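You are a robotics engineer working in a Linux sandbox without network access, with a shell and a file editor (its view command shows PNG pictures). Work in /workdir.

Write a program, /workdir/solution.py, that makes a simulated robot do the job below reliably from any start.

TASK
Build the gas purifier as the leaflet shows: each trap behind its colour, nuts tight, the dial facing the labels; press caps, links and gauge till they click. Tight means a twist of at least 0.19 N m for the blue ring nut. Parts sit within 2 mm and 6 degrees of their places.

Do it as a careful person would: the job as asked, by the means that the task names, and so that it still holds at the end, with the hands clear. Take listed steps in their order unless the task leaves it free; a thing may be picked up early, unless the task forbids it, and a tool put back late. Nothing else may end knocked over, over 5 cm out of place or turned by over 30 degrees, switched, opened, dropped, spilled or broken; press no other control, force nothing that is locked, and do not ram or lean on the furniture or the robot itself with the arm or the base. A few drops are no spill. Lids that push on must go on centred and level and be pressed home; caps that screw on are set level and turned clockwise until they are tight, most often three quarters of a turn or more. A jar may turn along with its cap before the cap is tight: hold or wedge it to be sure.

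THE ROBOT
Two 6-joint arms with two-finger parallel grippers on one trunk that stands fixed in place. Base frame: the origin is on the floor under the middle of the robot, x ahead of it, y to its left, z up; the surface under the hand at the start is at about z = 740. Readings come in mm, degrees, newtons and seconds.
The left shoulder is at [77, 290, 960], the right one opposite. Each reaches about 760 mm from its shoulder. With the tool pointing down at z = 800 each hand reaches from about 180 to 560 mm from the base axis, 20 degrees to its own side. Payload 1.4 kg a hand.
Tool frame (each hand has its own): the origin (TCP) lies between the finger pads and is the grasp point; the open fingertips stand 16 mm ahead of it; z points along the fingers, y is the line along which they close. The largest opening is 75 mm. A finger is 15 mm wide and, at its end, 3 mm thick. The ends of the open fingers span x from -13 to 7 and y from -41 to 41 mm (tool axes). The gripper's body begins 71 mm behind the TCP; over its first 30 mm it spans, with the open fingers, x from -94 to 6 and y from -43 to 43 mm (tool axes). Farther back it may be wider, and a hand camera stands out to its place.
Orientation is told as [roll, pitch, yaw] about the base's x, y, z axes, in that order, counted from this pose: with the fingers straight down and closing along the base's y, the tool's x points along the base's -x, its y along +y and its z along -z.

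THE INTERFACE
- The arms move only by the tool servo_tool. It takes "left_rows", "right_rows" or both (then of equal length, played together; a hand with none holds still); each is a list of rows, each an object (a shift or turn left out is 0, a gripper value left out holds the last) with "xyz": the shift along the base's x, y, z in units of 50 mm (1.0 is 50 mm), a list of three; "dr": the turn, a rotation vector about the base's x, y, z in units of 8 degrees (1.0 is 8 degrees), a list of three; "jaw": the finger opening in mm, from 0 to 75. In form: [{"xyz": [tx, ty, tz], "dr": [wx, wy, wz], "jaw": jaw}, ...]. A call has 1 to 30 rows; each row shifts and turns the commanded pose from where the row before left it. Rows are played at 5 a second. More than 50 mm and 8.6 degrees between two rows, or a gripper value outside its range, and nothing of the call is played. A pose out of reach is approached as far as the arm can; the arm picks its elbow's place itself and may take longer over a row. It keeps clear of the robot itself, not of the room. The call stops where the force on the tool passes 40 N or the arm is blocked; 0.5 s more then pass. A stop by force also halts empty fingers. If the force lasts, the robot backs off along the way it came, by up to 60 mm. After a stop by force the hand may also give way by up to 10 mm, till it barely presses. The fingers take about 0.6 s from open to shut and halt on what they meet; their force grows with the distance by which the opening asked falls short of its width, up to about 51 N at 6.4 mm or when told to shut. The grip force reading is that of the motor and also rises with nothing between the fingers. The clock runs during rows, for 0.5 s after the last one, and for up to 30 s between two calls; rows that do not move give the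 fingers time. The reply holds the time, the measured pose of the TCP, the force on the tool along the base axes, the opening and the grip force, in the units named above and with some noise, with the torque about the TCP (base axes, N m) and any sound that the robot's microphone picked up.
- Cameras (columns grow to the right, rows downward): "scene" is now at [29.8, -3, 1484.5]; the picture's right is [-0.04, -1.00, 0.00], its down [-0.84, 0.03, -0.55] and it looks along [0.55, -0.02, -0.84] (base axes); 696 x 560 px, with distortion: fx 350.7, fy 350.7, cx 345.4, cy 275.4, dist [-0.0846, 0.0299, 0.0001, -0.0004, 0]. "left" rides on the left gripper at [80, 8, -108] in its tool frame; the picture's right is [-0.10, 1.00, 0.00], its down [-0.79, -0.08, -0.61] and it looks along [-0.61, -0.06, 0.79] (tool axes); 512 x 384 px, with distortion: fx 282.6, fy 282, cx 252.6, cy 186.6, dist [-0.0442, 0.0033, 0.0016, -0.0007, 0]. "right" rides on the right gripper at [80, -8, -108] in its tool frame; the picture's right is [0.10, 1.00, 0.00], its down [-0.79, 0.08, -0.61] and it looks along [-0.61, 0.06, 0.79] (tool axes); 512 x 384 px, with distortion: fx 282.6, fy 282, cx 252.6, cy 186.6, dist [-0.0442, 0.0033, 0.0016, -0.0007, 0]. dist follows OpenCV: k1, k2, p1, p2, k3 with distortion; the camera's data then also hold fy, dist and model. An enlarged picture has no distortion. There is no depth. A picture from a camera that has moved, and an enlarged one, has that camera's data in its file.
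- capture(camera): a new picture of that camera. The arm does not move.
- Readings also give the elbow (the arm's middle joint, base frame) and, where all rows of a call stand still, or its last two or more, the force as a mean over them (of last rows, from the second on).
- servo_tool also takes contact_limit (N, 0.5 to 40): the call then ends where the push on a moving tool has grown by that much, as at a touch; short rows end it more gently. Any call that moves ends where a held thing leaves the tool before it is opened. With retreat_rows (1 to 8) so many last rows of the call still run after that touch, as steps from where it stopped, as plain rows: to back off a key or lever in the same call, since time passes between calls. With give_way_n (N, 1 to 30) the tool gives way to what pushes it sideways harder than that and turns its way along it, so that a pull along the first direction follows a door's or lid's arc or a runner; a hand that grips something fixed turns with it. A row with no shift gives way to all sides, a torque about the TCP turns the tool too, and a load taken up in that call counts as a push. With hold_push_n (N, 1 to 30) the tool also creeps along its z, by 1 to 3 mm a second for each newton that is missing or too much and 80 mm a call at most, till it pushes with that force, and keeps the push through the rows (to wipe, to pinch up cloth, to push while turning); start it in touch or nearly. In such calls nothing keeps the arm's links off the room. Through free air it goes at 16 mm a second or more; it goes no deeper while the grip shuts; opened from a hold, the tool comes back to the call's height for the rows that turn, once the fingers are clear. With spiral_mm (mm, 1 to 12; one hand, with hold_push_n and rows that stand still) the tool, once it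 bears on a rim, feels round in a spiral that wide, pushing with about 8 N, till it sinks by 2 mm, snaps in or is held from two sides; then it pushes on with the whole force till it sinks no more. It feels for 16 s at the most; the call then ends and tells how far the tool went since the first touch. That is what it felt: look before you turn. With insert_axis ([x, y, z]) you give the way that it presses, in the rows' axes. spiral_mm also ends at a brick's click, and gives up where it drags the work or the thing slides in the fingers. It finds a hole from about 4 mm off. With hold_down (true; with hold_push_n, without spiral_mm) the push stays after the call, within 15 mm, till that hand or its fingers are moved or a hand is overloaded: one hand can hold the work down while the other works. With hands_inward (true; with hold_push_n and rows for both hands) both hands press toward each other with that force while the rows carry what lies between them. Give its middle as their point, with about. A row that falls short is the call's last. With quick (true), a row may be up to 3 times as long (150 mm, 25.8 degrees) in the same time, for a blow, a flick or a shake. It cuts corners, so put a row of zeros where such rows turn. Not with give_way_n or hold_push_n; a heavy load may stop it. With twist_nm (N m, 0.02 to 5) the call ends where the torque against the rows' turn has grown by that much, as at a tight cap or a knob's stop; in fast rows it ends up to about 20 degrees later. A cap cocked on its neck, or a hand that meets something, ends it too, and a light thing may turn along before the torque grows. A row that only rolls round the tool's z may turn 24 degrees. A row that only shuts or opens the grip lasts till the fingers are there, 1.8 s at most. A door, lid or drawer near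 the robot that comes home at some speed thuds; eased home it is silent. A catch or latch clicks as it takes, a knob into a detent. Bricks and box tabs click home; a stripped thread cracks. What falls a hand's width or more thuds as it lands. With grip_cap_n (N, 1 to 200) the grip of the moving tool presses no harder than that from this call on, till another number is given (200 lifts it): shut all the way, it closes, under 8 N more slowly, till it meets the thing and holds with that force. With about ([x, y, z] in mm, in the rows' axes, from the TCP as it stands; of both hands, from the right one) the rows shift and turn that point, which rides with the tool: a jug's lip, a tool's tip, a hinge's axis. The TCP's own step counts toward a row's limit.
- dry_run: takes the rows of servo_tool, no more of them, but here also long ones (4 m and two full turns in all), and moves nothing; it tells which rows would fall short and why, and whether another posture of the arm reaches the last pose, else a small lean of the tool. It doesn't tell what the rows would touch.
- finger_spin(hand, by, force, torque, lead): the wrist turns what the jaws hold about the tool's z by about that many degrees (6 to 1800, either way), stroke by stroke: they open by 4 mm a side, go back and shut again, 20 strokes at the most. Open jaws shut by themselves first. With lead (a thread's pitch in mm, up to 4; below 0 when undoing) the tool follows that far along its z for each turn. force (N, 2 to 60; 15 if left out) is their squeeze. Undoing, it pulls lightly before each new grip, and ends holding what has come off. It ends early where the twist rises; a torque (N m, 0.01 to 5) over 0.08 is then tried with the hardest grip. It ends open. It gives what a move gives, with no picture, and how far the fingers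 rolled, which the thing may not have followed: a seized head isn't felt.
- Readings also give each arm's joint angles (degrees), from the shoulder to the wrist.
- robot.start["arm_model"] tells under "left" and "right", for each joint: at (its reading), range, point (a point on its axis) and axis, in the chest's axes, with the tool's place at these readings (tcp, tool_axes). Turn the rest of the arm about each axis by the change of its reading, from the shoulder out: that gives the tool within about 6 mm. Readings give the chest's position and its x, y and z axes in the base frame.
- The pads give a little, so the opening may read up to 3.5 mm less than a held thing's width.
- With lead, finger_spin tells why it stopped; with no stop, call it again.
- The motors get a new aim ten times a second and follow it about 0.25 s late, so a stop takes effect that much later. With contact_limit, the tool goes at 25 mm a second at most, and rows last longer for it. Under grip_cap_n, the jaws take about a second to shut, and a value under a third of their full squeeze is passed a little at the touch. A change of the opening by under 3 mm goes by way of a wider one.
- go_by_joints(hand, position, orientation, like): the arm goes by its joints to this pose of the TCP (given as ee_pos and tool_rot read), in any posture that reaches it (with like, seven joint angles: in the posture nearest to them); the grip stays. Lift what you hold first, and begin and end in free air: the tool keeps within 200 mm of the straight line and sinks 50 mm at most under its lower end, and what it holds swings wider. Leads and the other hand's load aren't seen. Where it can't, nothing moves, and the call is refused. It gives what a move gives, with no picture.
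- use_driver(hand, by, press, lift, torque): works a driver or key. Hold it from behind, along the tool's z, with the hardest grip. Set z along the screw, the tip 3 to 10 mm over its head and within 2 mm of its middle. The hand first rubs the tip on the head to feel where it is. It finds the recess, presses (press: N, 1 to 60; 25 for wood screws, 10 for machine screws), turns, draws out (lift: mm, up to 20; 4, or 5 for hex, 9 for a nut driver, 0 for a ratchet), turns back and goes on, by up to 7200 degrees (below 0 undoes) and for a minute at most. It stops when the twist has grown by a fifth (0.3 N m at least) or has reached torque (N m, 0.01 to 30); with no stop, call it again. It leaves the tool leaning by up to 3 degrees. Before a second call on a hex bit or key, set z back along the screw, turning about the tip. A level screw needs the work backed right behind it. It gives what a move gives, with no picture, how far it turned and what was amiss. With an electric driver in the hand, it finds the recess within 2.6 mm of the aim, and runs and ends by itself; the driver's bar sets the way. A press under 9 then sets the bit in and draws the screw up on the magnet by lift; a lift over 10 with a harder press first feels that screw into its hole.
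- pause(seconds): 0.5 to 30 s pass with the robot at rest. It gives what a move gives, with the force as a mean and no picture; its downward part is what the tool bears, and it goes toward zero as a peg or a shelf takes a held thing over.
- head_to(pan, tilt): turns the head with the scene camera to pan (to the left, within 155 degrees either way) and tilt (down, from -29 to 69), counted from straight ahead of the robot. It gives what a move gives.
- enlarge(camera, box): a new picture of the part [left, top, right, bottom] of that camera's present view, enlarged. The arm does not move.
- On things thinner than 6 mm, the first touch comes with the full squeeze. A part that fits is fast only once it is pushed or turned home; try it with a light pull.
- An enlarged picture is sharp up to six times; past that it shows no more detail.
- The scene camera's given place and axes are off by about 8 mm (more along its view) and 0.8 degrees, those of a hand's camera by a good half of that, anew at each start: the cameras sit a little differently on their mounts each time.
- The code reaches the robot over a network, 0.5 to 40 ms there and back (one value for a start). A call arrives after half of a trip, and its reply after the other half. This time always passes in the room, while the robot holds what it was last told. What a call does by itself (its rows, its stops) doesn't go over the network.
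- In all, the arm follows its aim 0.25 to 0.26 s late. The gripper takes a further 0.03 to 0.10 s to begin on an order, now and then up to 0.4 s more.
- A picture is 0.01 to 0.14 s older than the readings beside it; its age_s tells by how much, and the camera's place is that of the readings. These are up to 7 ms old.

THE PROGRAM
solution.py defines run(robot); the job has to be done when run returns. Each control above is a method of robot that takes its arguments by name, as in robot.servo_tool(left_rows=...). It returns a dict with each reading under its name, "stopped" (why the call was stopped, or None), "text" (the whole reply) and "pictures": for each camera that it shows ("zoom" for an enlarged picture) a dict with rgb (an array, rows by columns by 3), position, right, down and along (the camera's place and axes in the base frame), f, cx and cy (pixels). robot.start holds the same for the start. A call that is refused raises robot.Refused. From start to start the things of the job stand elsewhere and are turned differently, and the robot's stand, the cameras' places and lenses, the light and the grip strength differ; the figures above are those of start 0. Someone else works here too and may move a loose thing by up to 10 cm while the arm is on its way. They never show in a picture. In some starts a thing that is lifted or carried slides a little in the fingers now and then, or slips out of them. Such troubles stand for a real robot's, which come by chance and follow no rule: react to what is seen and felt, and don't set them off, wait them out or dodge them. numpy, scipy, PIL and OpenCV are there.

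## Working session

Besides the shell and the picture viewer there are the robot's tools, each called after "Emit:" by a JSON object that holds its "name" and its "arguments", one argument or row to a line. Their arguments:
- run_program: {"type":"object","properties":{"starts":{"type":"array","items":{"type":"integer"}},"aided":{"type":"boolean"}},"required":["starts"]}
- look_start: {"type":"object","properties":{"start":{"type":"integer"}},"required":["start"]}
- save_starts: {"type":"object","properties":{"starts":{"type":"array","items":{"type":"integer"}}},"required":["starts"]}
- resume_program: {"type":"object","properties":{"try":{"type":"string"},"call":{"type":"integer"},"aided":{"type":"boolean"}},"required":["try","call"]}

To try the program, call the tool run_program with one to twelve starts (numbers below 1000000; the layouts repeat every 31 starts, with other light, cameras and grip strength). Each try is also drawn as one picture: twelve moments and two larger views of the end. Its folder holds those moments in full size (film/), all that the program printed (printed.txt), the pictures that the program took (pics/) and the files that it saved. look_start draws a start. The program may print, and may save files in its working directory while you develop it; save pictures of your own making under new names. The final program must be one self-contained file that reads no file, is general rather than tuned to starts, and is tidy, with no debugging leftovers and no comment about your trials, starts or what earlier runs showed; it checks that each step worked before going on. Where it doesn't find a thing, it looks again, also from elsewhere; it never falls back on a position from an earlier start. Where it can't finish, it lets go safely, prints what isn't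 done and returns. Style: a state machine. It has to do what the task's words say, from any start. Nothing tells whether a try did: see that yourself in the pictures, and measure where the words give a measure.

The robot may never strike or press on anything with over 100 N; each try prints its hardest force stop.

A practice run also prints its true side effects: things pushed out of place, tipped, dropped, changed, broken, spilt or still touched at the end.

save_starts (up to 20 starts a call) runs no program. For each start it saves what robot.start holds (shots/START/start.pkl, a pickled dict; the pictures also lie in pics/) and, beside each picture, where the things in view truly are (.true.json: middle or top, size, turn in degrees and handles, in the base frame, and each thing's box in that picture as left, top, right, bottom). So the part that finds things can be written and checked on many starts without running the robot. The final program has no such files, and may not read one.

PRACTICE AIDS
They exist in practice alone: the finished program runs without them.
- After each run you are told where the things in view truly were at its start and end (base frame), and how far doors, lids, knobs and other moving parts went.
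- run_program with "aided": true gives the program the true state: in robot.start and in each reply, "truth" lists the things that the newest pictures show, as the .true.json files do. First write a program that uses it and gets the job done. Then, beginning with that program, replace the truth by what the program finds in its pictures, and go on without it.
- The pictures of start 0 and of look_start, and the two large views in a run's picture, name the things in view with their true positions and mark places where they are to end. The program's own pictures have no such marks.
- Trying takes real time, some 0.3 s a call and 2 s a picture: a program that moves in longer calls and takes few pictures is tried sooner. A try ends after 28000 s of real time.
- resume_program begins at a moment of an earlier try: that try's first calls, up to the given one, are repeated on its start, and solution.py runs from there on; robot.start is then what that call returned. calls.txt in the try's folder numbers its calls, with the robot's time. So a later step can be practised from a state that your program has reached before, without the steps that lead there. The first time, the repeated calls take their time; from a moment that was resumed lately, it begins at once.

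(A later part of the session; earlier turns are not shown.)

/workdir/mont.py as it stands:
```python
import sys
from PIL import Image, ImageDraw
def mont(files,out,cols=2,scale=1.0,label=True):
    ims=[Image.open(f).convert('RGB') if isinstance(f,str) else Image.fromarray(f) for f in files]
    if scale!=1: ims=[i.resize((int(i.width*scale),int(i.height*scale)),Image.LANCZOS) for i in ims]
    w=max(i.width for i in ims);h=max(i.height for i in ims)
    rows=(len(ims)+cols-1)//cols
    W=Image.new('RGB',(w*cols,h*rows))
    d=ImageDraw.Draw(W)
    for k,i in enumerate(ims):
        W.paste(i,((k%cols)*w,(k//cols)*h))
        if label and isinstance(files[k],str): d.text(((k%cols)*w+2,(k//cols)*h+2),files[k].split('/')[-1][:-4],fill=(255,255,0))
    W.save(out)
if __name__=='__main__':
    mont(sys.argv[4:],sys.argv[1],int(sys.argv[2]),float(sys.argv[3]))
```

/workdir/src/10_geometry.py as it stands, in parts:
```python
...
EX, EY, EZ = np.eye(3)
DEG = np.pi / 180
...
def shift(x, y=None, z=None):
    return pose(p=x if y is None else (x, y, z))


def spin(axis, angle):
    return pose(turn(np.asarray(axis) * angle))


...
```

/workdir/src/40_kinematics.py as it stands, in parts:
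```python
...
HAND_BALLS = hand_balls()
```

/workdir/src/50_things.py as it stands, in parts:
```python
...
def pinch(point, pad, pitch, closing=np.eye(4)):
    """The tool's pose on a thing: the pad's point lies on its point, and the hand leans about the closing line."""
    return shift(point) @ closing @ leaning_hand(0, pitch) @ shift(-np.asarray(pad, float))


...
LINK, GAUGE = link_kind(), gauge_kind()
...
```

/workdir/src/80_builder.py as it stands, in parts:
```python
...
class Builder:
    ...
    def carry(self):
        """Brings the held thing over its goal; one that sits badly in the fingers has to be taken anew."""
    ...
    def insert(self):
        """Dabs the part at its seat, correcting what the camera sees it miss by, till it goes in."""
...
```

View /tmp/a.jpg

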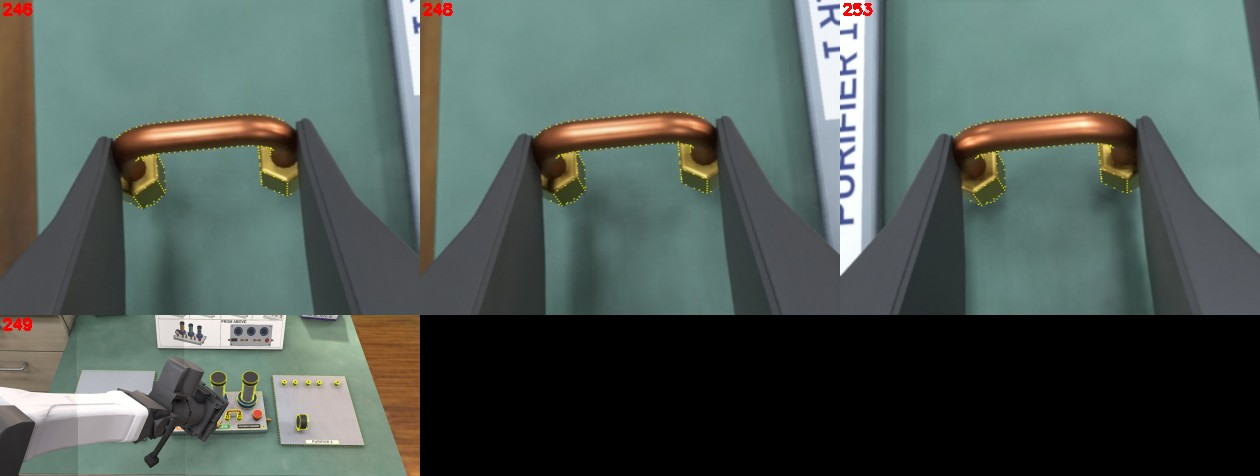

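```bash
cd /workdir && sed -n 1,128p src/40_kinematics.py | grep -v '^$' | head -120; for d in runs/03[4-9]_*; do ./L ${d##*/} | awk -v d=${d##*/} '/^MOVE/{f=0} /^MOVE link/&&/ 7[45][0-9]\.?\] p/{f=1;print d,$0;next} f&&/reconsider|see_load|SETBACK/{print "    ",$0}' ; done | sed 's/\. / /g' | cut -c1-120 | head -90
```

```text
# ---------------------------------------------------------------- the arms' kinematics and the hand's form
TABLE = 740.0
UPPER_ARM, FOREARM, CRANK = 264.0, np.hypot(245, 60), np.arctan2(245, 60)
WRIST, HAND, HAND_OFFSET = 74.0, 166.3, 44.0
LOWEST = np.radians([-130, -85, -60, -88, -88, -118])
HIGHEST = np.radians([130, 115, 84, 88, 88, 118])
STIFFNESS = 1000.0 * np.array([80, 80, 80, 10, 10, 10])
FRICTION = np.radians([0.25, 0.75, 0.45, 0.35, 0.3, 0.3])
RUN_UP = np.radians([1.1, 1.8, 1.5, 1.6, 2.2, 1.6])
FINGERS_DOWN = np.diag([-1.0, 1, -1])
TIP, PALM, WIDEST = 16.3, -62.5, 75.0
TRUNK_EDGE = np.array([163.0, 0, 850])
GUARDED = np.array([(98, 0, -107, 12), (-47, -16, -72, 63), (-47, 16, -72, 63), (0, 0, 0, 43), (-44, 0, -166, 36)])
def chain(sign, q):
    """Axes of the six joints, points on them and the tool's pose, for one or many sets of angles."""
    a = np.moveaxis(np.asarray(q, float), -1, 0)[..., None]
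    out, side = np.cos(a[0]) * EX + np.sin(a[0]) * EY, np.cos(a[0]) * EY - np.sin(a[0]) * EX
    def leaning(angle):
        return np.sin(angle) * out + np.cos(angle) * EZ
    root = np.array([60, 300 * sign, 960]) + 0 * out
    shoulder = root + 20 * out
    elbow = shoulder + UPPER_ARM * leaning(a[1])
    wrist = elbow + FOREARM * leaning(a[1] + a[2] + CRANK)
    up, ahead = leaning(a[1] + a[2] + a[3]), leaning(a[1] + a[2] + a[3] + np.pi / 2)
    knuckle = wrist + WRIST * ahead
    z, across = np.cos(a[4]) * ahead + np.sin(a[4]) * side, np.cos(a[4]) * side - np.sin(a[4]) * ahead
    x, y = np.sin(a[5]) * across - np.cos(a[5]) * up, np.cos(a[5]) * across + np.sin(a[5]) * up
    T = np.zeros(out.shape[:-1] + (4, 4))
    T[..., :3, :], T[..., 3, 3] = np.stack([x, y, z, knuckle + HAND * z + HAND_OFFSET * x], -1), 1
    return (np.stack([EZ + 0 * out, side, side, side, up, z], -2),
            np.stack([root, shoulder, elbow, wrist, knuckle, knuckle], -2), T)
def fold(out, up):
    """Shoulder and elbow angles that bring the wrist so far out and up, or as near as they can."""
    bend = np.arccos(np.clip((out ** 2 + up ** 2 - UPPER_ARM ** 2 - FOREARM ** 2) / (2 * UPPER_ARM * FOREARM), -1, 1))
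    return np.arctan2(out, up) - np.arctan2(FOREARM * np.sin(bend), UPPER_ARM + FOREARM * np.cos(bend)), bend - CRANK
def solve(sign, T):
    """Joint angles for one or many tool poses; a pose out of reach gets angles beyond the limits."""
    x, y, z, tcp = np.moveaxis(T[..., :3, :], (-1, -2), (0, 1))
    knuckle = tcp - HAND * z - HAND_OFFSET * x
    dx, dy, dz = knuckle[0] - 60, knuckle[1] - 300 * sign, knuckle[2] - 960
    base = np.arctan2(dy, dx)
    x_side, y_side, z_side = (np.cos(base) * v[1] - np.sin(base) * v[0] for v in (x, y, z))
    pitch = np.arctan2(-z[2], np.cos(base) * z[0] + np.sin(base) * z[1])
    shoulder, elbow = fold(np.hypot(dx, dy) - 20 - WRIST * np.cos(pitch), dz + WRIST * np.sin(pitch))
    return np.stack([base, shoulder, elbow, pitch - shoulder - elbow, np.arcsin(np.clip(z_side, -1, 1)),
                     np.arctan2(x_side, y_side)], -1)
def leeway(q):
    """The angle by which the joints stay within their limits and the hand clear of the upper arm and the trunk."""
    folding = (69 + 12 * (1 - np.cos(q[..., 5]))) * DEG - q[..., 2] - 0.42 * q[..., 3]
    ahead, _, above = np.moveaxis(carry_all(chain(1, q)[2], GUARDED[:, :3]) - TRUNK_EDGE, -1, 0)
    trunk = (off_corner(ahead, above) - GUARDED[:, 3]).min(-1) * DEG / 2
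    return np.min([np.minimum(q - LOWEST, HIGHEST - q).min(-1), folding, trunk], 0)
def raised(q, height, inward=0.0):
    """Joint angles with the wrist higher up and drawn in, and the hand turned as little as can be."""
    out = UPPER_ARM * np.sin(q[1]) + FOREARM * np.sin(q[1] + q[2] + CRANK) - inward
    up = UPPER_ARM * np.cos(q[1]) + FOREARM * np.cos(q[1] + q[2] + CRANK) + height
    shoulder, elbow = fold(np.clip(out, 130, np.sqrt(max(508 ** 2 - up ** 2, 130 ** 2))), up)
    wrist = np.clip(q[1] + q[2] + q[3] - shoulder - elbow, LOWEST[3] + 2 * DEG, HIGHEST[3] - 2 * DEG)
    return np.array([q[0], shoulder, elbow, wrist, q[4], q[5]])
def leaning_hand(azimuth, pitch, roll=0.0):
    """The tool's axes when it points down, leaning by pitch toward the azimuth."""
    return spin(EZ, azimuth) @ spin(EY, -pitch) @ spin(EZ, roll) @ pose(FINGERS_DOWN)
FINGER_SECTIONS = np.array([(TIP, -5, 3), (12, -8, 3.7), (6, -13, 4.8), (-2, -19, 6.2), (-11, -24, 8), (-23, -32, 13),
                            (-35, -40, 18), (-48, -51, 24), (PALM, -60, 26)])
CAMERA_BOX = carry(shift(85, 0, -114) @ spin(EY, -37.7 * DEG), block((-21, -22, -12), (21, 22, 12)))
def finger_shape(side):
    """A finger whose pad lies in the tool's plane y = 0."""
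    shape = Shape()
    mirror = np.array([1, side, 1])
    for a, b, step in (((7, 2.86, 15.5), (7, 7.67, -10.85), 1.5), ((7, 7.67, -10.85), (7, 22.9, -47), 1.5),
                       ((-5.7, 0.1, 15), (-18.1, 0.1, 0), 1.5), ((-18.1, 0.1, 0), (-34.6, 0.1, -27), 1.5),
                       ((6, 0.3, TIP), (-1, 0.3, TIP), 0.7), ((7, 0.9, TIP), (7, 2.1, TIP), 0.2)):
        shape.line(mirror * a, mirror * b, step)
    if side > 0:
        shape.line((7, 6, -60.3), (7, 23, -60.3), 1.5)
    for sections in (FINGER_SECTIONS[[0, 3, 4]], FINGER_SECTIONS[[4, 7, 8]]):
        shape.hull(mirror * [(x, y, z) for z, back, thick in sections for x in (back, 7) for y in (0, thick)])
    return shape
def body_shape():
    shape = Shape()
    shape.hull(block((-94, -48, -100), (7, 48, -60)))
    shape.hull(CAMERA_BOX)
    shape.tube((-44, 0, -100), (-44, 0, -200), 36)
    shape.tube((85, 0, -130), (-20, 0, -125), 20)
    return shape
def hand_balls():
    """Balls that outline the hand with a margin: x, y, z, radius, and the side of the finger that carries each."""
    balls = [(x, side * y, z, 0, side) for side in (-1, 1) for z, back, thick in FINGER_SECTIONS
             for x in np.linspace(back, 7, 3 if z > -10 else 4) for y in (0, thick)]
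    balls += [(x, y, PALM, 0, 0) for x in (7, -12, -30, -50, -70) for y in np.linspace(-45, 45, 7)]
    balls += [(-80, y, -70, 14, 0) for y in (-30, 0, 30)]
    balls += [(x, y, -88, 20, 0) for x in (-12, -44, -74) for y in (-26, 26)]
    balls += [(-44, 0, z, 38, 0) for z in (-115, -145, -175)]
    balls += [(x, 0, -130, 20, 0) for x in (10, 40, 70)]
    balls += [(*(a + b) / 2, 2, 0) for i, a in enumerate(CAMERA_BOX) for b in CAMERA_BOX[i:] if norm(a - b) < 52]
    balls = np.unique(np.round(balls, 2), axis=0)
    balls[:, 3] += 0.03 * norm(balls[:, :3] - (0, 0, TIP), axis=1)
    return balls
MOTOR_BALLS = np.array([(21 * np.cos(a), 21 * np.sin(a), 76, 20) for a in np.arange(6) * np.pi / 3] + [(0, 0, 50, 40)])
FINGERS = {side: finger_shape(side) for side in (-1, 1)}
BODY = body_shape()
HAND_BALLS = hand_balls()
034_start53 MOVE link right cost9.2 g17 [278 -343 746.] p41>54 table [440 260 748.] 
      reconsider [278.4 -342.8 746.4]/95(0.48) [278.2 -342.9 746.4]/95(0.38) #258
     SETBACK GRASP head pan, tilt: [0.0, 58.0]
     SETBACK RECOVER head pan, tilt: [0.0, 58.0]
     SETBACK RECOVER head pan, tilt: [0.0, 58.0]
     SETBACK RECOVER go_by_joints was refused: it found no way there; nothing moved
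     SETBACK RECOVER go_by_joints was refused: it found no way there; nothing moved
     SETBACK RECOVER go_by_joints was refused: it found no way there; nothing moved
     SETBACK RECOVER go_by_joints was refused: it found no way there; nothing moved
     SETBACK RECOVER go_by_joints was refused: it found no way there; nothing moved
     SETBACK RECOVER go_by_joints was refused: it found no way there; nothing moved
     SETBACK RECOVER go_by_joints was refused: it found no way there; nothing moved
     SETBACK RECOVER go_by_joints was refused: it found no way there; nothing moved
     SETBACK RECOVER go_by_joints was refused: it found no way there; nothing moved
     SETBACK RECOVER go_by_joints was refused: it found no way there; nothing moved
     SETBACK RECOVER go_by_joints was refused: it found no way there; nothing moved
     SETBACK RECOVER go_by_joints was refused: it found no way there; nothing moved
     SETBACK RECOVER go_by_joints was refused: it found no way there; nothing moved
     SETBACK RECOVER go_by_joints was refused: it found no way there; nothing moved
     SETBACK RECOVER go_by_joints was refused: it found no way there; nothing moved
     SETBACK RECOVER go_by_joints was refused: it found no way there; nothing moved
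     SETBACK RECOVER go_by_joints was refused: it found no way there; nothing moved
     SETBACK RECOVER go_by_joints was refused: it found no way there; nothing moved
     SETBACK RECOVER go_by_joints was refused: it found no way there; nothing moved
     SETBACK RECOVER go_by_joints was refused: it found no way there; nothing moved
     SETBACK RECOVER go_by_joints was refused: it found no way there; nothing moved
038_start84 MOVE link right cost11.2 g28 [270 -343 746.] p47>48 table [440 -320 748.] 
      reconsider [269.6 -343.1 746.4]/95(0.43) [269.5 -343 746.2]/95(0.38) #27
      #29 see_load 0.74/115 [0.1 0.2 -0.6][0.9 0.1 -0.4]
038_start91 MOVE link right cost19.5 g22 [522 -63 755.] p25>37 table [360 -280 748.] 
      reconsider [522.4 -62.6 755.4]/108(0.36) [516.7 -61.7 762.5]/13(0.53) #69
039_start108 MOVE link left cost16.4 g1 [240 -73 746.] p17>17 table [420 260 756.] 
      reconsider [239.8 -72.6 746.4]/95(0.42) [239.9 -72.5 746.4]/95(0.43) #196
      see_load #198 0.73/208 [0.8 0.1 0.6][0.7 -5.9 -0.1] 
039_start108 MOVE link left cost8.0 g17 [419 281 755.] p41>54 table [340 -220 749.] 
      reconsider [419.2 280.9 754.6]/95(0.36) [419.3 281.9 754.6]/95(0.42) #203
      see_load #205 0.63/215 [-1.3 0.1 -2.][-0.2 5.9 0.3] 
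039_start111 MOVE link right cost16.2 g20 [410 -415 748.] p17>5 table [434 -14 748.] 
      reconsider [409.6 -415.2 748.4]/105(0.32) [409.6 -415.2 748.3]/105(0.32) #237
      see_load #239 0.64/214 [-0.8 -0.2 -1.5][-4.6 2 0.5] 
039_start111 MOVE link left cost11.2 g28 [421 -1 746.] p47>48 table [400 240 740.] 
      reconsider [421.4 -1.1 746.4]/95(0.37) [421.5 -0.7 746.3]/95(0.40) #244
      see_load #246 0.78/119 [-0.6 -0.3 1.7][-0.9 -5.3 -0.9] 
     SETBACK SET_DOWN the link does not get to its place gap38.2
039_start111 MOVE link right cost12.0 g28 [421 -61 746.] p47>48 table [400 -80 740.] 
      reconsider [420.5 -61.3 746.4]/95(0.32) [420.6 -61.3 746.7]/95(0.40) #305
     SETBACK GRASP stopped in row 2 (right hand): the held thing left the tool; the commanded gap38.4
039_start93 MOVE link right cost15.8 g20 [400 -362 755.] p12>5 table [394 -14 748.] 
      reconsider [400.4 -362.1 755.]/102(0.41) [400.4 -362.2 755.]/102(0.42) #186
      see_load #188 0.68/216 [0.9 0.2 -0.3][-0.2 1.1 0.4] 
039_start93 MOVE link right cost10.4 g17 [381 -1 746.] p41>54 table [460 -240 748.] 
      reconsider [380.9 -0.7 746.4]/95(0.35) [380.4 -0.7 746.3]/95(0.34) #193
      see_load #195 0.00/0 [-0 0 0.][0 0 0.] 
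039_start93 MOVE link right cost16.0 g21 [481 -241 755.] p8>15 table [394 -14 748.] 
      reconsider [480.7 -240.7 755.]/102(0.39) [480.6 -240.6 755.]/102(0.41) #204
      see_load #206 0.67/215 [-0.1 0.2 -0.][-0.4 0.6 0.2] 
039_start93 MOVE link right cost10.4 g17 [381 -2 746.] p41>54 table [460 -240 748.] 
      reconsider [381.3 -1.7 746.4]/95(0.34) [380.8 -1.3 746.4]/95(0.34) #211
      see_load #213 0.00/0 [0 0 0.][0 0 0.] 
039_start93 MOVE link right cost16.0 g21 [481 -239 755.] p8>15 table [394 -14 748.] 
      reconsider [480.8 -239.3 755.]/102(0.40) [481 -239.3 754.8]/103(0.42) #221
      see_load #223 0.67/217 [-0.1 0.2 -0.3][-0.1 0.6 -0.2] 
039_start93 MOVE link right cost10.4 g17 [380 -2 746.] p41>54 table [460 -240 748.] 
      reconsider [380.5 -1.7 746.4]/95(0.35) [380.2 -1.4 746.4]/95(0.35) #228
      see_load #230 0.00/0 [0 -0 0.][0 0 0.] 
039_start93 MOVE link right cost16.0 g21 [481 -240 755.] p8>15 table [394 -14 748.] 
      reconsider [480.7 -240.2 755.]/102(0.41) [480.7 -240.2 755.]/102(0.41) #240
      see_load #242 0.67/217 [-0.1 0.2 -0.1][-0.3 0.5 -0.1] 
039_start93 MOVE link right cost10.4 g17 [382 -1 746.] p41>54 table [460 -240 748.] 
      reconsider [381.7 -1.2 746.4]/95(0.33) [381.1 -0.7 746.4]/95(0.34) #247
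      see_load #249 0.00/0 [-0 -0 0.][0 0 0.] 
039_start93 MOVE link right cost16.0 g21 [481 -240 755.] p8>15 table [394 -14 748.] 
      reconsider [481.5 -239.9 755.1]/102(0.39) [481.4 -239.9 755.1]/102(0.39) #254
      see_load #256 0.66/213 [0 0.2 -0.1][-0.3 0.3 0.1] 
039_start93 MOVE link right cost10.4 g17 [381 -1 746.] p41>54 table [460 -240 748.] 
      reconsider [381.4 -1.3 746.4]/95(0.32) [380.9 -0.7 746.4]/95(0.35) #261
      see_load #263 0.00/0 [-0 0 0.][0 0 0.] 
039_start93 MOVE link right cost16.0 g21 [480 -240 755.] p8>15 table [394 -14 748.] 
      reconsider [480.1 -239.9 755.1]/102(0.40) [480.3 -240 754.6]/95(0.42) #272
      see_load #274 0.61/217 [-3.3 0.2 -0.1][-0.3 5.7 -0.1] 
039_start93 MOVE link right cost10.4 g17 [381 -1 746.] p41>54 table [460 -240 748.] 
      reconsider [381.1 -1 746.4]/95(0.33) [381.1 -1.1 746.4]/95(0.34) #279
      see_load #281 0.00/0 [0 -0 0.][0 0 0.] 
039_start93 MOVE link right cost16.0 g21 [480 -241 755.] p7>15 table [394 -14 748.] 
      reconsider [480.2 -240.9 755.1]/103(0.42) [480.2 -240.9 755.1]/103(0.42) #288
      see_load #290 0.66/213 [0 0.2 -0.][-0.1 -0.2 0.5] 
039_start93 MOVE link right cost10.4 g17 [380 -1 746.] p41>54 table [460 -240 748.] 
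      reconsider [380.1 -1.1 746.4]/95(0.34) [379.5 -0.7 746.4]/95(0.34) #295
      see_load #297 0.00/0 [-0 -0 0.][0 0 0.] 
```

```bash
cd /workdir && for d in runs/03[89]_*; do ./L ${d##*/} | awk -v d=${d##*start} '/^MOVE/{if(f==2)print "      ->",$2,$6,$7,$8,$9; f=0} /^MOVE gauge.*table/{f=1;m=d" "$3" "$5" "$6$7$8" "$9" "$11$12$13;next} f==1&&/see_load/{s=$0} f==1&&/miss/{l=$0} f==1&&/^LOOK/{printf "%s |%s |%s", m,s,l;f=2}' ; done | sed 's/\. / /g;s/ see_load//;s/ miss//' | cut -c1-260
```

```text
64 right g8 [687.-185.756.] p50>15 [340.-60.740.] | |      -> gauge [659 -174 771.] p34>34
64 right g105 [659.-174.771.] p34>34 [340.-60.740.] | #89 0.47/167 [5.8 -4.9 1.1][13.4 3.9 0.9] | [0.9 -3.5 1.1][-0.4 0 0.] #92 0.48/172 fix0.54/784 F [-0.4 0.1 -0.3]       -> gauge [366 -78 752.] p18>20
64 right g251 [366.-78.752.] p18>20 [362.-82.751.] | #98 0.70/200 [-0.3 0.3 -0.9][1 0.4 -0.2] | [-0.2 -0.8 1.2][-0.5 0.3 0.3] #101 0.68/197 fix0.50/1006 F [0.6 0 0.1]       -> gauge [339 -63 751.] p42>48
64 right g166 [339.-63.751.] p42>48 [340.-60.740.] | #107 0.68/131 [0.1 -0.4 -0.2][-0 0.1 -0.1] | [-0.4 -0.6 1.3][-0.1 0.1 -0.2] #110 0.62/125 fix0.61/852 F [0.3 -0.8 -0.3]       -> gauge [339 -61 771.] p17>17
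64 left g194 [557.119.794.] p17>17 [560.220.740.] | #194 0.55/139 [0.3 -0.1 -0.3][1.6 -1.3 0.1] | [-0.5 0.8 0.9][-0.2 0.4 0.1] #198 0.61/137 fix0.63/531 F [-0.5 0.3 -0.6]       -> gauge [566 196 751.] p32>59
77 left g145 [299.304.778.] p7>28 [320.140.740.] | |      -> gauge [309 301 774.] p6>15
77 left g146 [309.301.774.] p6>15 [500.240.748.] | |SETBACK GRASP the fingersed the gauge80 right g193 [452.-167.770.] p7>15 [560.-260.748.] | |      -> gauge [447 -165 771.] p16>16
80 right g11 [447.-165.771.] p16>16 [560.-260.748.] | #34 0.68/119 [-1 -0.3 0.4][0 -0.5 -0.4] | [0.6 -0.4 1.4][-0.2 0.3 -0.2] #37 0.66/117 fix0.54/1320 F [0.1 0.9 0.2]       -> socket [608 -13 757.] p38>38
84 right g9 [329.-141.771.] p0>0 [320.-120.740.] | #47 0.62/101 [0.2 -0.4 -0.8][0.1 0.7 -0.2] | [-0.4 -0.6 1.1][-0.3 0.3 0.] #50 0.67/95 fix0.63/616 F [0.3 0.5 0.5]       -> gauge [320 -121 771.] p24>24
88 left g61 [675.-29.771.] p51>51 [400.160.740.] | #21 0.62/181 [-1.3 -0.8 -1.4][0.5 -0.8 -0.1] | [-1.1 -0.7 0.7][0.4 0.7 0.3] #26 0.61/189 fix0.48/1850 F [0.8 0.3 0.6] 89 right g16 [700.-176.771.] p49>48 [400.140.740.] | |91 right g175 [663.-83.771.] p38>38 [
103 right g9 [469.-417.779.] p1>0 [400.-280.748.] | #222 0.57/142 [-0.4 -0.3 4.1][0.1 0.1 -0.1]  | [-0.3 -0.5 1.8][0 0.3 -0.2] #225 0.70/97 fix0.74/445 F [-0.6 0.3 -0.6]       -> gauge [314 -250 751.] p41>48
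103 right g154 [314.-250.751.] p41>48 [340.-200.740.] | #230 0.71/213 [-0.2 0.1 -0.3][-0.1 -1.1 0.2]  | [-0 -1.4 1.7][-0.5 0.2 0.1] #233 0.70/215 fix0.55/840 F [0.7 -0.7 -0.3]       -> gauge [352 -211 751.] p36>54
103 right g155 [352.-211.751.] p36>54 [340.-200.740.] | #238 0.69/187 [-0 -0.1 0.7][0 -2 0.5]  | [-0.3 -1.2 1.7][-0.7 -0.1 0.1] #243 0.65/188 fix0.55/827 F [0 1 -0.5]       -> gauge [358 -210 751.] p37>55
103 right g201 [358.-210.751.] p37>55 [340.-200.740.] | #248 0.70/187 [-0.2 0.1 0.6][-0.7 -2 -0.1]  | [-0.5 0.5 2.3][-0.8 0.6 -0.1] #253 0.64/187 fix0.56/971 F [-0.7 -0.1 0.7]       -> gauge [339 -200 771.] p0>0
109 right g8 [678.-71.760.] p41>15 [400.-0.740.] | |      -> gauge [659 -96 752.] p42>50
109 right g97 [659.-96.752.] p42>50 [360.-60.740.] | |      -> gauge [661 -97 752.] p42>48
109 right g143 [661.-97.752.] p42>48 [360.-60.740.] | #200 0.87/111 [-0.2 -0.2 0.4][-3.8 -0.5 -4.5]  | [-0.2 -0.4 1.1][0 -0 0.1] #202 0.86/111 fix0.59/379 F [-0.8 -0.1 0.3]       -> gauge [364 -31 751.] p41>49
111 right g9 [459.-168.770.] p23>0 [400.-60.740.] | #23 0.68/146 [-3.2 -0.2 0.3][0.7 21.9 0.3]  | [-0.5 -0.4 1.9][-0.3 0.6 -0.4] #25 0.71/154 fix0.43/1623 F [-0.1 0.6 -0.9]       -> socket [614 -13 757.] p38>38
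111 right g9 [400.-61.771.] p0>0 [480.-240.748.] | #178 0.74/112 [0.9 -0.3 0.1][0.5 0.3 0.2]  | [-0 0.2 1.6][0 0.3 -0.2] #180 0.75/118 fix0.61/1045 F [-0.3 0.2 -0.9]       -> nut [563 -14 781.] p54>54
113 right g9 [336.-442.771.] p0>0 [380.-200.740.] | |      -> gauge [319 -404 755.] p41>24
113 right g35 [319.-404.755.] p41>24 [400.-0.740.] | #205 0.64/147 [1 0.6 0.6][-0.3 0.3 -0.1]  | [-1.1 -1.6 1.1][-0.6 0.5 0.2] #208 0.66/140 fix0.61/1183 F [-0.6 0.1 -0.5]       -> gauge [400 -2 771.] p24>24
116 right g10 [365.-431.771.] p8>8 [360.60.740.] | #232 0.66/117 [0.9 -0.5 0.6][-0 0.1 -0.4]  | [-1.7 -0.5 3.3][-0.4 0.3 -0.1] #240 0.66/114 fix0.74/108 F [0.3 1.1 4.1]       -> gauge [360 60 771.] p15>15
117 right g221 [692.-298.779.] p41>40 [420.-140.740.] | #215 0.61/187 [4.3 0.2 1.][2.8 -0.3 -2.8]  | [0.1 -1.4 0.3][-0.4 0 -0.1] #217 0.60/197 fix0.46/903 F [0.1 -0.1 0.9]       -> gauge [414 -179 751.] p36>54
117 right g155 [414.-179.751.] p36>54 [420.240.740.] | #222 0.65/192 [-0.6 0.1 0.4][-0.3 -1.3 -0.1]  | [-0.9 0.2 0.9][-0.9 0.6 0.] #227 0.60/190 fix0.80/216 F [-0.6 1.4 -0.5]       -> gauge [420 241 771.] p34>34
119 left g61 [665.-25.771.] p51>51 [360.-280.740.] | #17 0.60/216 [1.1 0.1 0.4][0.7 0.2 1.3]  | [0.1 0.1 0.3][0.8 0.4 0.] #22 0.59/225 fix0.56/825 F [-0.1 0.5 1.3]       -> seal [437 280 757.] p38>38
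119 right g32 [361.-281.771.] p0>0 [400.0.740.] | #224 0.67/99 [0.7 0.6 -0.2][0.1 0.1 0.1]  | [1 -0.1 1.3][-0.2 -0 0.2] #226 0.66/87 fix0.59/629 F [-0.5 -0.1 -0.5]       -> gauge [403 0 771.] p24>24
95 right g153 [665.-182.771.] p44>44 [480.-60.740.] | #191 0.66/221 [1.5 0.1 -0.6][0.7 0.1 -0.8]  | [0.1 -0.1 1.3][-0.6 0.6 -0.1] #196 0.67/223 fix0.54/1026 F [0.5 0.3 -0.5]       -> gauge [481 -60 771.] p31>31
96 right g10 [514.-219.779.] p8>8 [360.-80.740.] | #248 0.67/143 [0.1 -0.5 0.1][-0.6 0.3 0.6]  | [-0 -2.1 0.5][-0.1 0.4 0.1] #250 0.64/128 fix0.56/996 F [-0.2 0.9 0.2]       -> gauge [360 -82 771.] p0>0
```

```bash
cd /workdir && cat dev/q.py; ./L 039_start95 | grep -n -B14 -A3 'heard: pop' | cut -c1-150 | head -40; head -c 600 runs/039_start95/calls.txt; ls runs/039_start95
```

```text
import sys;sys.path.insert(0,'/workdir/dev')
from lib import *
def qs(run,a,b_,side):
    b=snapshot(run,a);arm=[x for x in b.arms if x.side==side][0];last=0
    for c,f in zooms(run).items():
        if a<=c<b_:
            T=cam_of(f[:-4]+'.json')
            if T[2,3]>1400 or norm(T-last)<.2: continue
            last=T;T=T@inverse(arm.given_mount);print(c,(solve(arm.sign,T)/DEG).round(1),T[:3,3].round(1))
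if __name__=='__main__': qs(sys.argv[1],int(sys.argv[2]),int(sys.argv[3]),sys.argv[4])
442- reconsider [480.8 -60.3 770.9]/0(0.58) [480.8 -60.3 771.]/0(0.56) #199
443- #200 approach 0.62/229 [-0.2 0. 0.7][-0.1 -0.2 0.2]
444-GRASP c1621 t1755
445- gap 38.90
446-CARRY c1625 t1763
447- see_load #201 0.63/218 [-0.6 0.3 0.1][-0.7 -0.2 0.4] 
448-INSERT c1629 t1769
449- miss [-1.4 1.9 11.9][0.1 0.2 0.3] #202 0.63/215 fix0.56/1515 F [0. 0.1 -0.3] 
450- miss [-0.1 1.2 4.8][0.7 -0. -0.1] #203 0.66/201 fix0.56/1394 F [0.7 -0.6 -0.4] 
451-PRESS c1635 t1775
452- ! heard: snap
453- miss [0.2 1.3 0.9][0.8 0. -0.] #204 0.64/198 fix0.57/1326 F [2.7 1.2 6.6] 
454- HOME gauge left 151 [0.2 0.4 -1.5]
455-RELEASE c1638 t1777
456: ! heard: pop
457-CHECK c1642 t1782
458- #205 absorb 0.54/1875 [0.6 -0.3 0.9][-0.2 -0.1 0.]
459-SETBACK CHECK the gauge has popped out gap51.4
460-RECOVER c1644 t1782
461-LOOK c1646 t1785
462- plate 0.61 #206
463-CHOOSE c1655 t1790
464-MOVE gauge left cost5.5 g152 [563. 113. 791.] p38>38 seat [561. 112. 762.] 
465-APPROACH c1655 t1790
466- #207 absorb 0.51/2342 [0.1 -0.8 -0.7][-0. 0. -0.3]
467- reconsider [563.4 112.5 790.9]/0(0.21) [563.3 112.6 790.9]/0(0.27) #208
468- #209 approach 0.63/215 [-1.7 0.6 2.7][0.1 0.1 -0.1]
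469-GRASP c1662 t1798
470- ! heard: snap
471: ! heard: pop
472- gap 38.70
473-CARRY c1666 t1807
474- see_load #210 0.58/213 [0.3 0.1 0.4][-0.4 -0.1 0.8] 
1 0.8 s go_by_joints
2 3.9 s servo_tool
3 4.7 s go_by_joints
4 8.0 s servo_tool
5 9.1 s head_to
6 9.1 s enlarge
7 9.2 s enlarge
8 9.2 s enlarge
9 9.3 s enlarge
10 9.3 s enlarge
11 9.4 s enlarge
12 9.4 s enlarge
13 9.5 s enlarge
14 9.5 s enlarge
15 12.3 s enlarge
16 12.4 s enlarge
17 12.4 s enlarge
18 12.5 s enlarge
19 12.5 s enlarge
20 12.6 s enlarge
21 12.6 s enlarge
22 12.7 s enlarge
23 37.7 s servo_tool
24 37.7 s enlarge
25 41.5 s servo_tool
26 42.2 s servo_tool
27 42.3 s enlarge
28 45.3 s servo_tool
29 46.0 s servo_tool
30 46.0 s enlarge
31 48.6 s servo_tool
32 49.4 s servo_tool
33 49.4 s calls.txt
d
film
film.png
log.txt
pics
printed.txt
s
solution.py
v
```

```bash
cd /workdir && cat dev/x_hard.py; cat dev/lib.py | cut -c1-220; ls runs/039_start99/v | tail -2; ./V 039_start99 1 700 0.4,0.2,0.9,0.7 170
```

```text
STOP=lambda b:b.setbacks>3 or b.link.readings['time']>800
_choose=Builder.choose;EASYS=[];_N['rakes']=0
@patch(Planner)
def fit(old,p,job):
    easy=[t for t in p.scene.loose if t.kind is job.kind and any(norm(t.middle-e)<15 for e in EASYS)]
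    twin=copy(job.kind)
    for t in easy: t.kind=twin
    try: return old(p,job)
    finally:
        for t in easy: t.kind=job.kind
def choose(b):
    if not EASYS:
        easy=[t for t in b.scene.loose if t.kind in (*TRAPS,SLEEVE) and t.upright and b.planner.picks(t)[0].min()<2.2]
        EASYS.extend(t.middle for t in easy)
        for job in sum(b.steps,[]): job.done=job.kind in (SEAL,NUT,CAP)
        for t in easy: next(j for s in b.steps for j in s if j.kind is t.kind and not j.done).done=True
    if not b.planner.carried and _N['rakes']<3:
        m=cheapest(b.planner.rake(t) for t in b.scene.loose if t.kind is CAP)
        if m: _N['rakes']+=1;b.move=m;m.arm.aim=None;log('MOVE rake',m.thing.middle,carry(m.tool,TIP*EZ));return State.APPROACH
    return _choose(b)
Builder.choose=choose
import glob,pickle,sys,os
os.environ.setdefault('OMP_NUM_THREADS','1');os.environ.setdefault('OPENBLAS_NUM_THREADS','1')
sys.path.insert(0,'/workdir')
from mont import mont
for _f in sorted(glob.glob('/workdir/src/[0-9]*.py')): exec(compile(open(_f).read(),_f,'exec'))
np.set_printoptions(precision=2,suppress=True,linewidth=200)
def draw(view,pts,col=(255,255,0),im=None,k=2):
    if im is None: im=cv2.resize(view.rgb,None,fx=k,fy=k,interpolation=cv2.INTER_CUBIC)
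    if len(pts):
      for u,v in (view.project(pts)+.5)*k-.5:
        if abs(u)<5000 and abs(v)<5000: cv2.circle(im,(int(u*16),int(v*16)),12,col,-1,cv2.LINE_AA,4)
    return im
def load(run): return pickle.load(open(f'/workdir/runs/{run}/data.pkl','rb'))
def adjust(build,par,obs,free,iters=5,width=1.0,prior=1.0):
    """shape bundle adjustment: obs = list of [view,T,info]"""
    p0=dict(par)
    for it in range(iters):
        S=build(par);Ss=[build({**par,k:par[k]+1e-4}) for k in free]
        H=np.eye(len(free))/prior**2;g=np.array([p0[k]-par[k] for k in free])/prior**2;sc=[]
        for o in obs:
            v,T,info=o
            F=align([(v,*visible_edges(v,[(S,T)]))],T[:3,3],info,widths=(1.5*width,width));T=o[1]=F.motion@T;sc.append(F.score)
            eye=carry(inverse(T),v.eye);P,D=S.outline(eye)
            ok=v.shows(carry(T,P))&~S.hides(P,eye)
            for sh,Ts in v.screens: ok&=~sh.hides(carry(inverse(Ts)@T,P),carry(inverse(Ts),v.eye),1.5)
            dP=[(s.outline(eye)[0]-P)[ok]/1e-4@T[:3,:3].T for s in Ss]
            W=carry(T,P[ok]);px,n=v.normals(W,D[ok]@T[:3,:3].T);off,st=v.edges_near(px,n,int(3*width+1))
            li=st*np.exp(-.5*(off/width)**2);tot=li.sum(1);e=(li*off).sum(1)/(tot+1e-9);w=tot/(tot+.25)/(1.5*width)**2
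            loc=carry(inverse(v.pose),W);fl=loc[:,:2]/loc[:,2:]
            sl=(np.c_[n,-(n*fl).sum(1)]*v.f/loc[:,2:])@v.pose[:3,:3].T
            A=np.c_[sl,np.cross(W-T[:3,3],sl)];B=np.array([(d*sl).sum(1) for d in dP]).T
            AA=(A*w[:,None]).T@A+info;AB=(A*w[:,None]).T@B;K=np.linalg.solve(AA,AB)
            H+=(B*w[:,None]).T@B-AB.T@K;g+=B.T@(w*e)-K.T@(A.T@(w*e))
        d=np.linalg.solve(H,g)
        for k,x in zip(free,d): par[k]+=x*1.3
    sd=np.sqrt(np.diag(np.linalg.inv(H)))
    print('score',np.mean(sc).round(3),' '.join(f'{k}={par[k]:.2f}({s:.2f})' for k,s in zip(free,sd)))
def O(p): return type('o',(),p)
def adjust2(build,par,obs,free,iters=5,width=1.0,prior=1.0):
    """obs = list of [[(view,key)..],T,info]; build(par,key)"""
    p0=dict(par)
    for it in range(iters):
        cache={}
        def get(key):
            if key not in cache: cache[key]=(build(par,key),[build({**par,k:par[k]+1e-5},key) for k in free])
            return cache[key]
        H=np.eye(len(free))/prior**2;g=np.array([p0[k]-par[k] for k in free])/prior**2;sc=[]
        for o in obs:
            vs,T,info=o
            F=align([(v,*visible_edges(v,[(get(k)[0],T)])) for v,k in vs],T[:3,3],info,widths=(1.5*width,width));T=o[1]=F.motion@T;sc.append(F.score)
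            A=[];B=[];E=[];Wt=[]
            for v,k in vs:
                S,Ss=get(k);eye=carry(inverse(T),v.eye);P,D=S.outline(eye)
                ok=v.shows(carry(T,P))&~S.hides(P,eye)
                if not ok.any(): continue
                dP=[(s.outline(eye)[0]-P)[ok]/1e-5@T[:3,:3].T for s in Ss]
                W=carry(T,P[ok]);px,n=v.normals(W,D[ok]@T[:3,:3].T);off,st=v.edges_near(px,n,int(3*width+1))
                li=st*np.exp(-.5*(off/width)**2);tot=li.sum(1);E.append((li*off).sum(1)/(tot+1e-9));Wt.append(tot/(tot+.25)/(1.5*width)**2)
                loc=carry(inverse(v.pose),W);fl=loc[:,:2]/loc[:,2:]
                sl=(np.c_[n,-(n*fl).sum(1)]*v.f/loc[:,2:])@v.pose[:3,:3].T
                A.append(np.c_[sl,np.cross(W-T[:3,3],sl)]);B.append(np.array([(d*sl).sum(1) for d in dP]).T)
            A=np.vstack(A);B=np.vstack(B);e=np.concatenate(E);w=np.concatenate(Wt)
            AA=(A*w[:,None]).T@A+info;AB=(A*w[:,None]).T@B;K=np.linalg.solve(AA,AB)
            H+=(B*w[:,None]).T@B-AB.T@K;g+=B.T@(w*e)-K.T@(A.T@(w*e))
        d=np.linalg.solve(H,g)
        for k,x in zip(free,d): par[k]+=x*1.3
    sd=np.sqrt(np.diag(np.linalg.inv(H)))
    print('score',np.mean(sc).round(3),' '.join(f'{k}={par[k]:.2f}({s:.2f})' for k,s in zip(free,sd)))
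def crop(v,P,half=200,k=2):
    c=np.clip(np.median(v.project(P),0)*k,half,v.size*k-half).astype(int)
    return draw(v,P,k=k)[c[1]-half:c[1]+half,c[0]-half:c[0]+half]
def plot(panels,out='/workdir/pics/a.png',cols=3,w=420,h=260):
    ims=[]
    for title,series in panels:
        im=np.full((h,w,3),255,np.uint8);A=np.vstack([np.c_[x,y] for x,y in series]);lo,hi=A.min(0),A.max(0)+1e-9
        for k,(x,y) in enumerate(series):
            p=((np.c_[x,y]-lo)/(hi-lo)*[w-20,-(h-40)]+[10,h-10]).astype(int);c=[(220,0,0),(0,0,220),(0,150,0),(0,0,0),(200,120,0),(160,0,160)][k%6]
            cv2.polylines(im,[p],False,c,1,cv2.LINE_AA)
            for a in p: cv2.circle(im,tuple(map(int,a)),1,c,-1)
        cv2.putText(im,f'{title} x {lo[0]:.2f}..{hi[0]:.2f} y {lo[1]:.2f}..{hi[1]:.2f}',(4,14),0,.42,(0,0,0));im[0]=im[:,0]=0;ims.append(im)
    mont(ims,out,cols)
def views(run):
    out=[]
    for tag,d in pickle.load(open(glob.glob(f'/workdir/runs/{run}*/data.pkl')[0],'rb')):
        v=View.__new__(View);v.__dict__.update(d);v.free=None;[v.__dict__.pop(k,0) for k in('grain','tensor')];out.append((tag,v))
    return out
import json
def pic(path):
    d=json.load(open(path[:-4]+'.json'));d['rgb']=cv2.imread(path)[...,::-1];return d
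def survey_pics(n):
    d=glob.glob(f'/workdir/runs/01[0789]_start{n}')[0]
    return [pic(p) for p in sorted(glob.glob(d+'/pics/*_zoom.png'))]
def truth_of(n): return json.load(open(f'/workdir/shots/{n}/pics/000_scene.true.json'))['things']
def stitched(n,f=1300):
    vs=[View(p) for p in survey_pics(n)];w=vs[0];k=f/w.f;R=w.pose[:3,:3]
    K=np.array([[f,0,(w.centre[0]-58)*k],[0,f,(w.centre[1]-105)*k],[0,0,1]]);size=(int(580*k),int(300*k));out=np.zeros((size[1],size[0],3),np.uint8)
    for v in vs:
        H=K@R.T@v.pose[:3,:3]@np.linalg.inv([[v.f,0,v.centre[0]],[0,v.f,v.centre[1]],[0,0,1]])
        cv2.warpPerspective(v.rgb,H,size,out,cv2.INTER_CUBIC,cv2.BORDER_TRANSPARENT)
    return w,View(dict(rgb=out,f=f,cx=K[0,2],cy=K[1,2],position=w.eye,right=R[:,0],down=R[:,1],along=R[:,2]))
def kind_of(name): return PLATE if 'plate' in name else next((k for k in(CAP,SEAL,SLEEVE,NUT,LINK,GAUGE,*TRAPS) if all(w in name for w in k.name.split())),None)
def saved_scene(n,drop=(),pics=True):
    d=pickle.load(open(f'/tmp/sv{n}.pkl','rb'));sc=Scene(None);sc.furniture=d['furniture'];v=None
    if pics:
        w,v=stitched(n);sc.find_table(w);sc.plate=Thing(PLATE,sc.find_plate(v));sc.level(v);sc.find_boards(v);sc.level(v);w.pose=sc.correction@w.pose;sc.find_table(w)
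    else: sc.plate=Thing(PLATE,d['things'][0][1]);sc.boards=[Thing(k,t[1]) for k,t in zip(BOARDS,d['things'][1:])];sc.outline=d['outline'];sc.low,sc.high=d['low'],d['high']
    sc.loose=[Thing(kind_of(k),T) for k,T,p in d['things'][3:] if k not in drop];return sc,v,d['M']
import json
def cam_of(f):
    j=json.load(open(f));return pose(Rotation.from_matrix(np.c_[j['right'],j['down'],j['along']]).as_matrix(),j['position'])
def snapshot(run,call):
    ids={**{k:v for k,v in globals().items() if isinstance(v,(type,Kind))},**{f'T{i}':k for i,k in enumerate([*TRAPS,*BOARDS])},'link':O(dict(readings={},sounds=[]))}
    class U(pickle.Unpickler):
        def persistent_load(s,k): return ids[k]
    fs=sorted(int(os.path.basename(f)[:-4]) for f in glob.glob(f'/workdir/runs/{run}/s/*'));n=max(f for f in fs if f<=call)
    return U(open(f'/workdir/runs/{run}/s/{n}.pkl','rb')).load()[0]
def zooms(run):
    cs=[int(l.split()[0]) for l in open(f'/workdir/runs/{run}/calls.txt') if 'enlarge' in l]
    fs=sorted(glob.glob(f'/workdir/runs/{run}/pics/*_zoom.png'),key=lambda f:int(os.path.basename(f).split('_')[0]))
    return dict(zip(cs,fs))
class Replay:
    def __init__(s,run,call): s.z=zooms(run);s.c=call;s.readings={};s.sounds=[]
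    def zoom(s,*a): s.c=min(c for c in s.z if c>s.c and cam_of(s.z[c][:-4]+'.json')[2,3]>1400) if s.c+1 not in s.z else s.c+1;return View(pic(s.z[s.c]))
def looks(run): return [int(l.split()[1][1:]) for l in open(f'/workdir/runs/{run}/log.txt') if l.startswith('LOOK')]
def head_at(run,call):
    """builder before the LOOK at or before call, with that LOOK's picture"""
    c=max(x for x in looks(run) if x<=call);b=snapshot(run,c);b.scene.link=Replay(run,c);b.scene.photograph();b.scene.link=Replay(run,c);return b
def call_of(run,n):
    for l in open(f'/workdir/runs/{run}/log.txt'):
        if l[0].isupper() and len(l.split())>1 and l.split()[1][0]=='c' and l.split()[1][1:].isdigit(): c=int(l.split()[1][1:])
        if f'#{n} ' in l or l.rstrip().endswith(f'#{n}'): return c
def dview(run,n):
    d=pickle.load(open(f'/workdir/runs/{run}/d/{n:03d}.pkl','rb'));R=d['pose'][:3,:3]
    v=View(dict(rgb=cv2.imdecode(d['png'],1),f=d['f'],cx=d['centre'][0],cy=d['centre'][1],position=d['pose'][:3,3],right=R[:,0],down=R[:,1],along=R[:,2]))
    v.screens=[(FINGERS[s],d['tool']@shift(0,s*d['gap']/2,0)) for s in FINGERS];return v,d
def wide_before(run,n):
    """the hand's full picture taken at the same place as d/n"""
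    v,d=dview(run,n);z=zooms(run);c=min(k for k in z if k>call_of(run,n));w=View(pic(z[c]));w.pose,w.screens=v.pose,v.screens;return w
175_look_head.jpg
176_look_head.jpg
```

View /tmp/a.jpg

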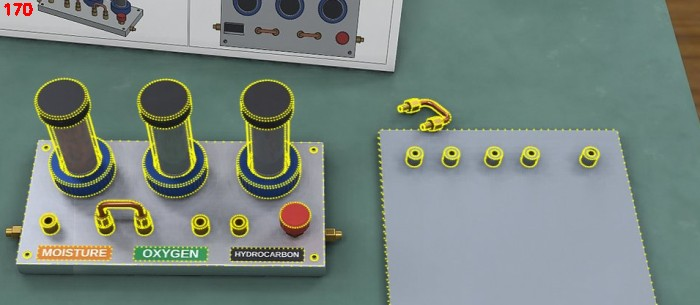

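```bash
cd /workdir && cat > /tmp/t1.py <<'E'
import sys;sys.path.insert(0,'/workdir/dev')
from lib import *
def low(T,gap):
    P=HAND_BALLS[:,:3]+HAND_BALLS[:,4:]*gap/2*EY;z=carry(T,P)[:,2]-HAND_BALLS[:,3];far=HAND_BALLS[:,2]<-20
    return round(z[~far].min(),1),round(z[far].min(),1)
for z,w in((18,45),(29,40),(31,39)):
  for p in(-56,-54,-52,-50,54,56,58,60,62):
    G=pinch((0,0,z),(1-2.5*np.sin(2*p*DEG),0,12.5),p*DEG,spin(EZ,np.pi/2));out=[]
    for h in(0,np.pi):
        R=spin(EX,101.5*DEG)@spin(EZ,h);R=shift(0,0,-carry(R,LINK.corners)[:,2].min())@R
        if (R@G)[2,2]<0: out=[round(np.arccos(-(R@G)[2,2])/DEG,1),low(R@G,w+16)]
    print(z,p,'stand',low(G,w+20),'pick',*out)
E
python3 /tmp/t1.py | sed 's/np.float64//g'; W=130 ./R 039_start108 1500 1800 8 | grep -A12 'g17'; grep -n "def floor" -A14 src/60_scene.py; grep -n "def room" -A14 src/60_scene.py
```

```text
18 -56 stand ((6.8), (-22.6)) pick 45.5 ((1.3), (8.6))
18 -54 stand ((7.6), (-18.6)) pick 47.5 ((1.3), (3.8))
18 -52 stand ((8.4), (-14.6)) pick 49.5 ((1.4), (-1.0))
18 -50 stand ((8.9), (-10.5)) pick 51.5 ((1.4), (-6.2))
18 54 stand ((8.8), (-5.9)) pick 47.5 ((1.4), (-13.1))
18 56 stand ((8.8), (-11.6)) pick 45.5 ((1.3), (-9.1))
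18 58 stand ((8.8), (-17.3)) pick 43.5 ((1.3), (-5.2))
18 60 stand ((8.8), (-22.8)) pick 41.5 ((1.2), (-1.3))
18 62 stand ((8.9), (-28.4)) pick 39.5 ((1.2), (2.6))
29 -56 stand ((17.8), (-11.6)) pick 45.5 ((-0.9), (6.4))
29 -54 stand ((18.6), (-7.6)) pick 47.5 ((-0.9), (1.6))
29 -52 stand ((19.4), (-3.6)) pick 49.5 ((-0.8), (-3.2))
29 -50 stand ((19.9), (0.5)) pick 51.5 ((-0.8), (-8.4))
29 54 stand ((19.8), (5.1)) pick 47.5 ((-0.8), (-15.3))
29 56 stand ((19.8), (-0.6)) pick 45.5 ((-0.9), (-11.3))
29 58 stand ((19.8), (-6.3)) pick 43.5 ((-0.9), (-7.4))
29 60 stand ((19.8), (-11.8)) pick 41.5 ((-1.0), (-3.5))
29 62 stand ((19.9), (-17.4)) pick 39.5 ((-1.0), (0.4))
31 -56 stand ((19.8), (-9.6)) pick 45.5 ((-1.3), (6.0))
31 -54 stand ((20.6), (-5.6)) pick 47.5 ((-1.3), (1.2))
31 -52 stand ((21.4), (-1.6)) pick 49.5 ((-1.2), (-3.6))
31 -50 stand ((21.9), (2.5)) pick 51.5 ((-1.2), (-8.8))
31 54 stand ((21.8), (7.1)) pick 47.5 ((-1.2), (-15.7))
31 56 stand ((21.8), (1.4)) pick 45.5 ((-1.3), (-11.7))
31 58 stand ((21.8), (-4.3)) pick 43.5 ((-1.3), (-7.8))
31 60 stand ((21.8), (-9.8)) pick 41.5 ((-1.4), (-3.9))
31 62 stand ((21.9), (-15.4)) pick 39.5 ((-1.4), (0.0))
69:    def floor(self, points):
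70-        """The height of the table, board or plate below each point."""
71-        height = np.full(len(points), TABLE)
72-        for thing in self.things(*self.loose, *self.fitted):
73-            T, half_x, half_y, _, half_z = thing.solids[0]
74-            height[(np.abs(carry(inverse(T), points)[:, :2]) < (half_x - 2, half_y - 2)).all(1)] = T[2, 3] + half_z
75-        return height
76-
77-    def settled(self, view, thing):
78-        """The thing's pose, moved along the line of sight till it rests on what is below it."""
79-        ray = thing.middle - view.eye
80-        steps = np.outer(np.arange(-30, 30.1, 0.5), ray / ray[2])
81-        ends = thing.corners[np.argsort(thing.corners[:, 2])[:40]]
82-        points = np.vstack([ends, (ends + ends[::-1]) / 2]) + steps[:, None]
83-        floor = self.floor(points.reshape(-1, 3)).reshape(len(steps), -1)
55:    def room(self, *without):
56-        floors = [slab(2000, 2000, 0, TABLE)] + [board.solids[0] for board in self.boards]
57-        return Room(floors, self.furniture + [solid for thing in self.things(*without)
58-                                              for solid in thing.solids[thing in self.boards:]])
59-
60-    def missing(self):
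61-        return [kind for kind, count in STOCK.items()
62-                if sum(thing.kind is kind for thing in self.things() + self.held) < count]
63-
64-    def inside_table(self, points):
65-        """How far points lie inside the table's edge."""
66-        inward = unit(self.outline.mean(0) - (self.outline + np.roll(self.outline, 1, 0)) / 2)
67-        return (points @ inward.T - np.sum(self.outline * inward, 1)).min(-1)
68-
69-    def floor(self, points):
```

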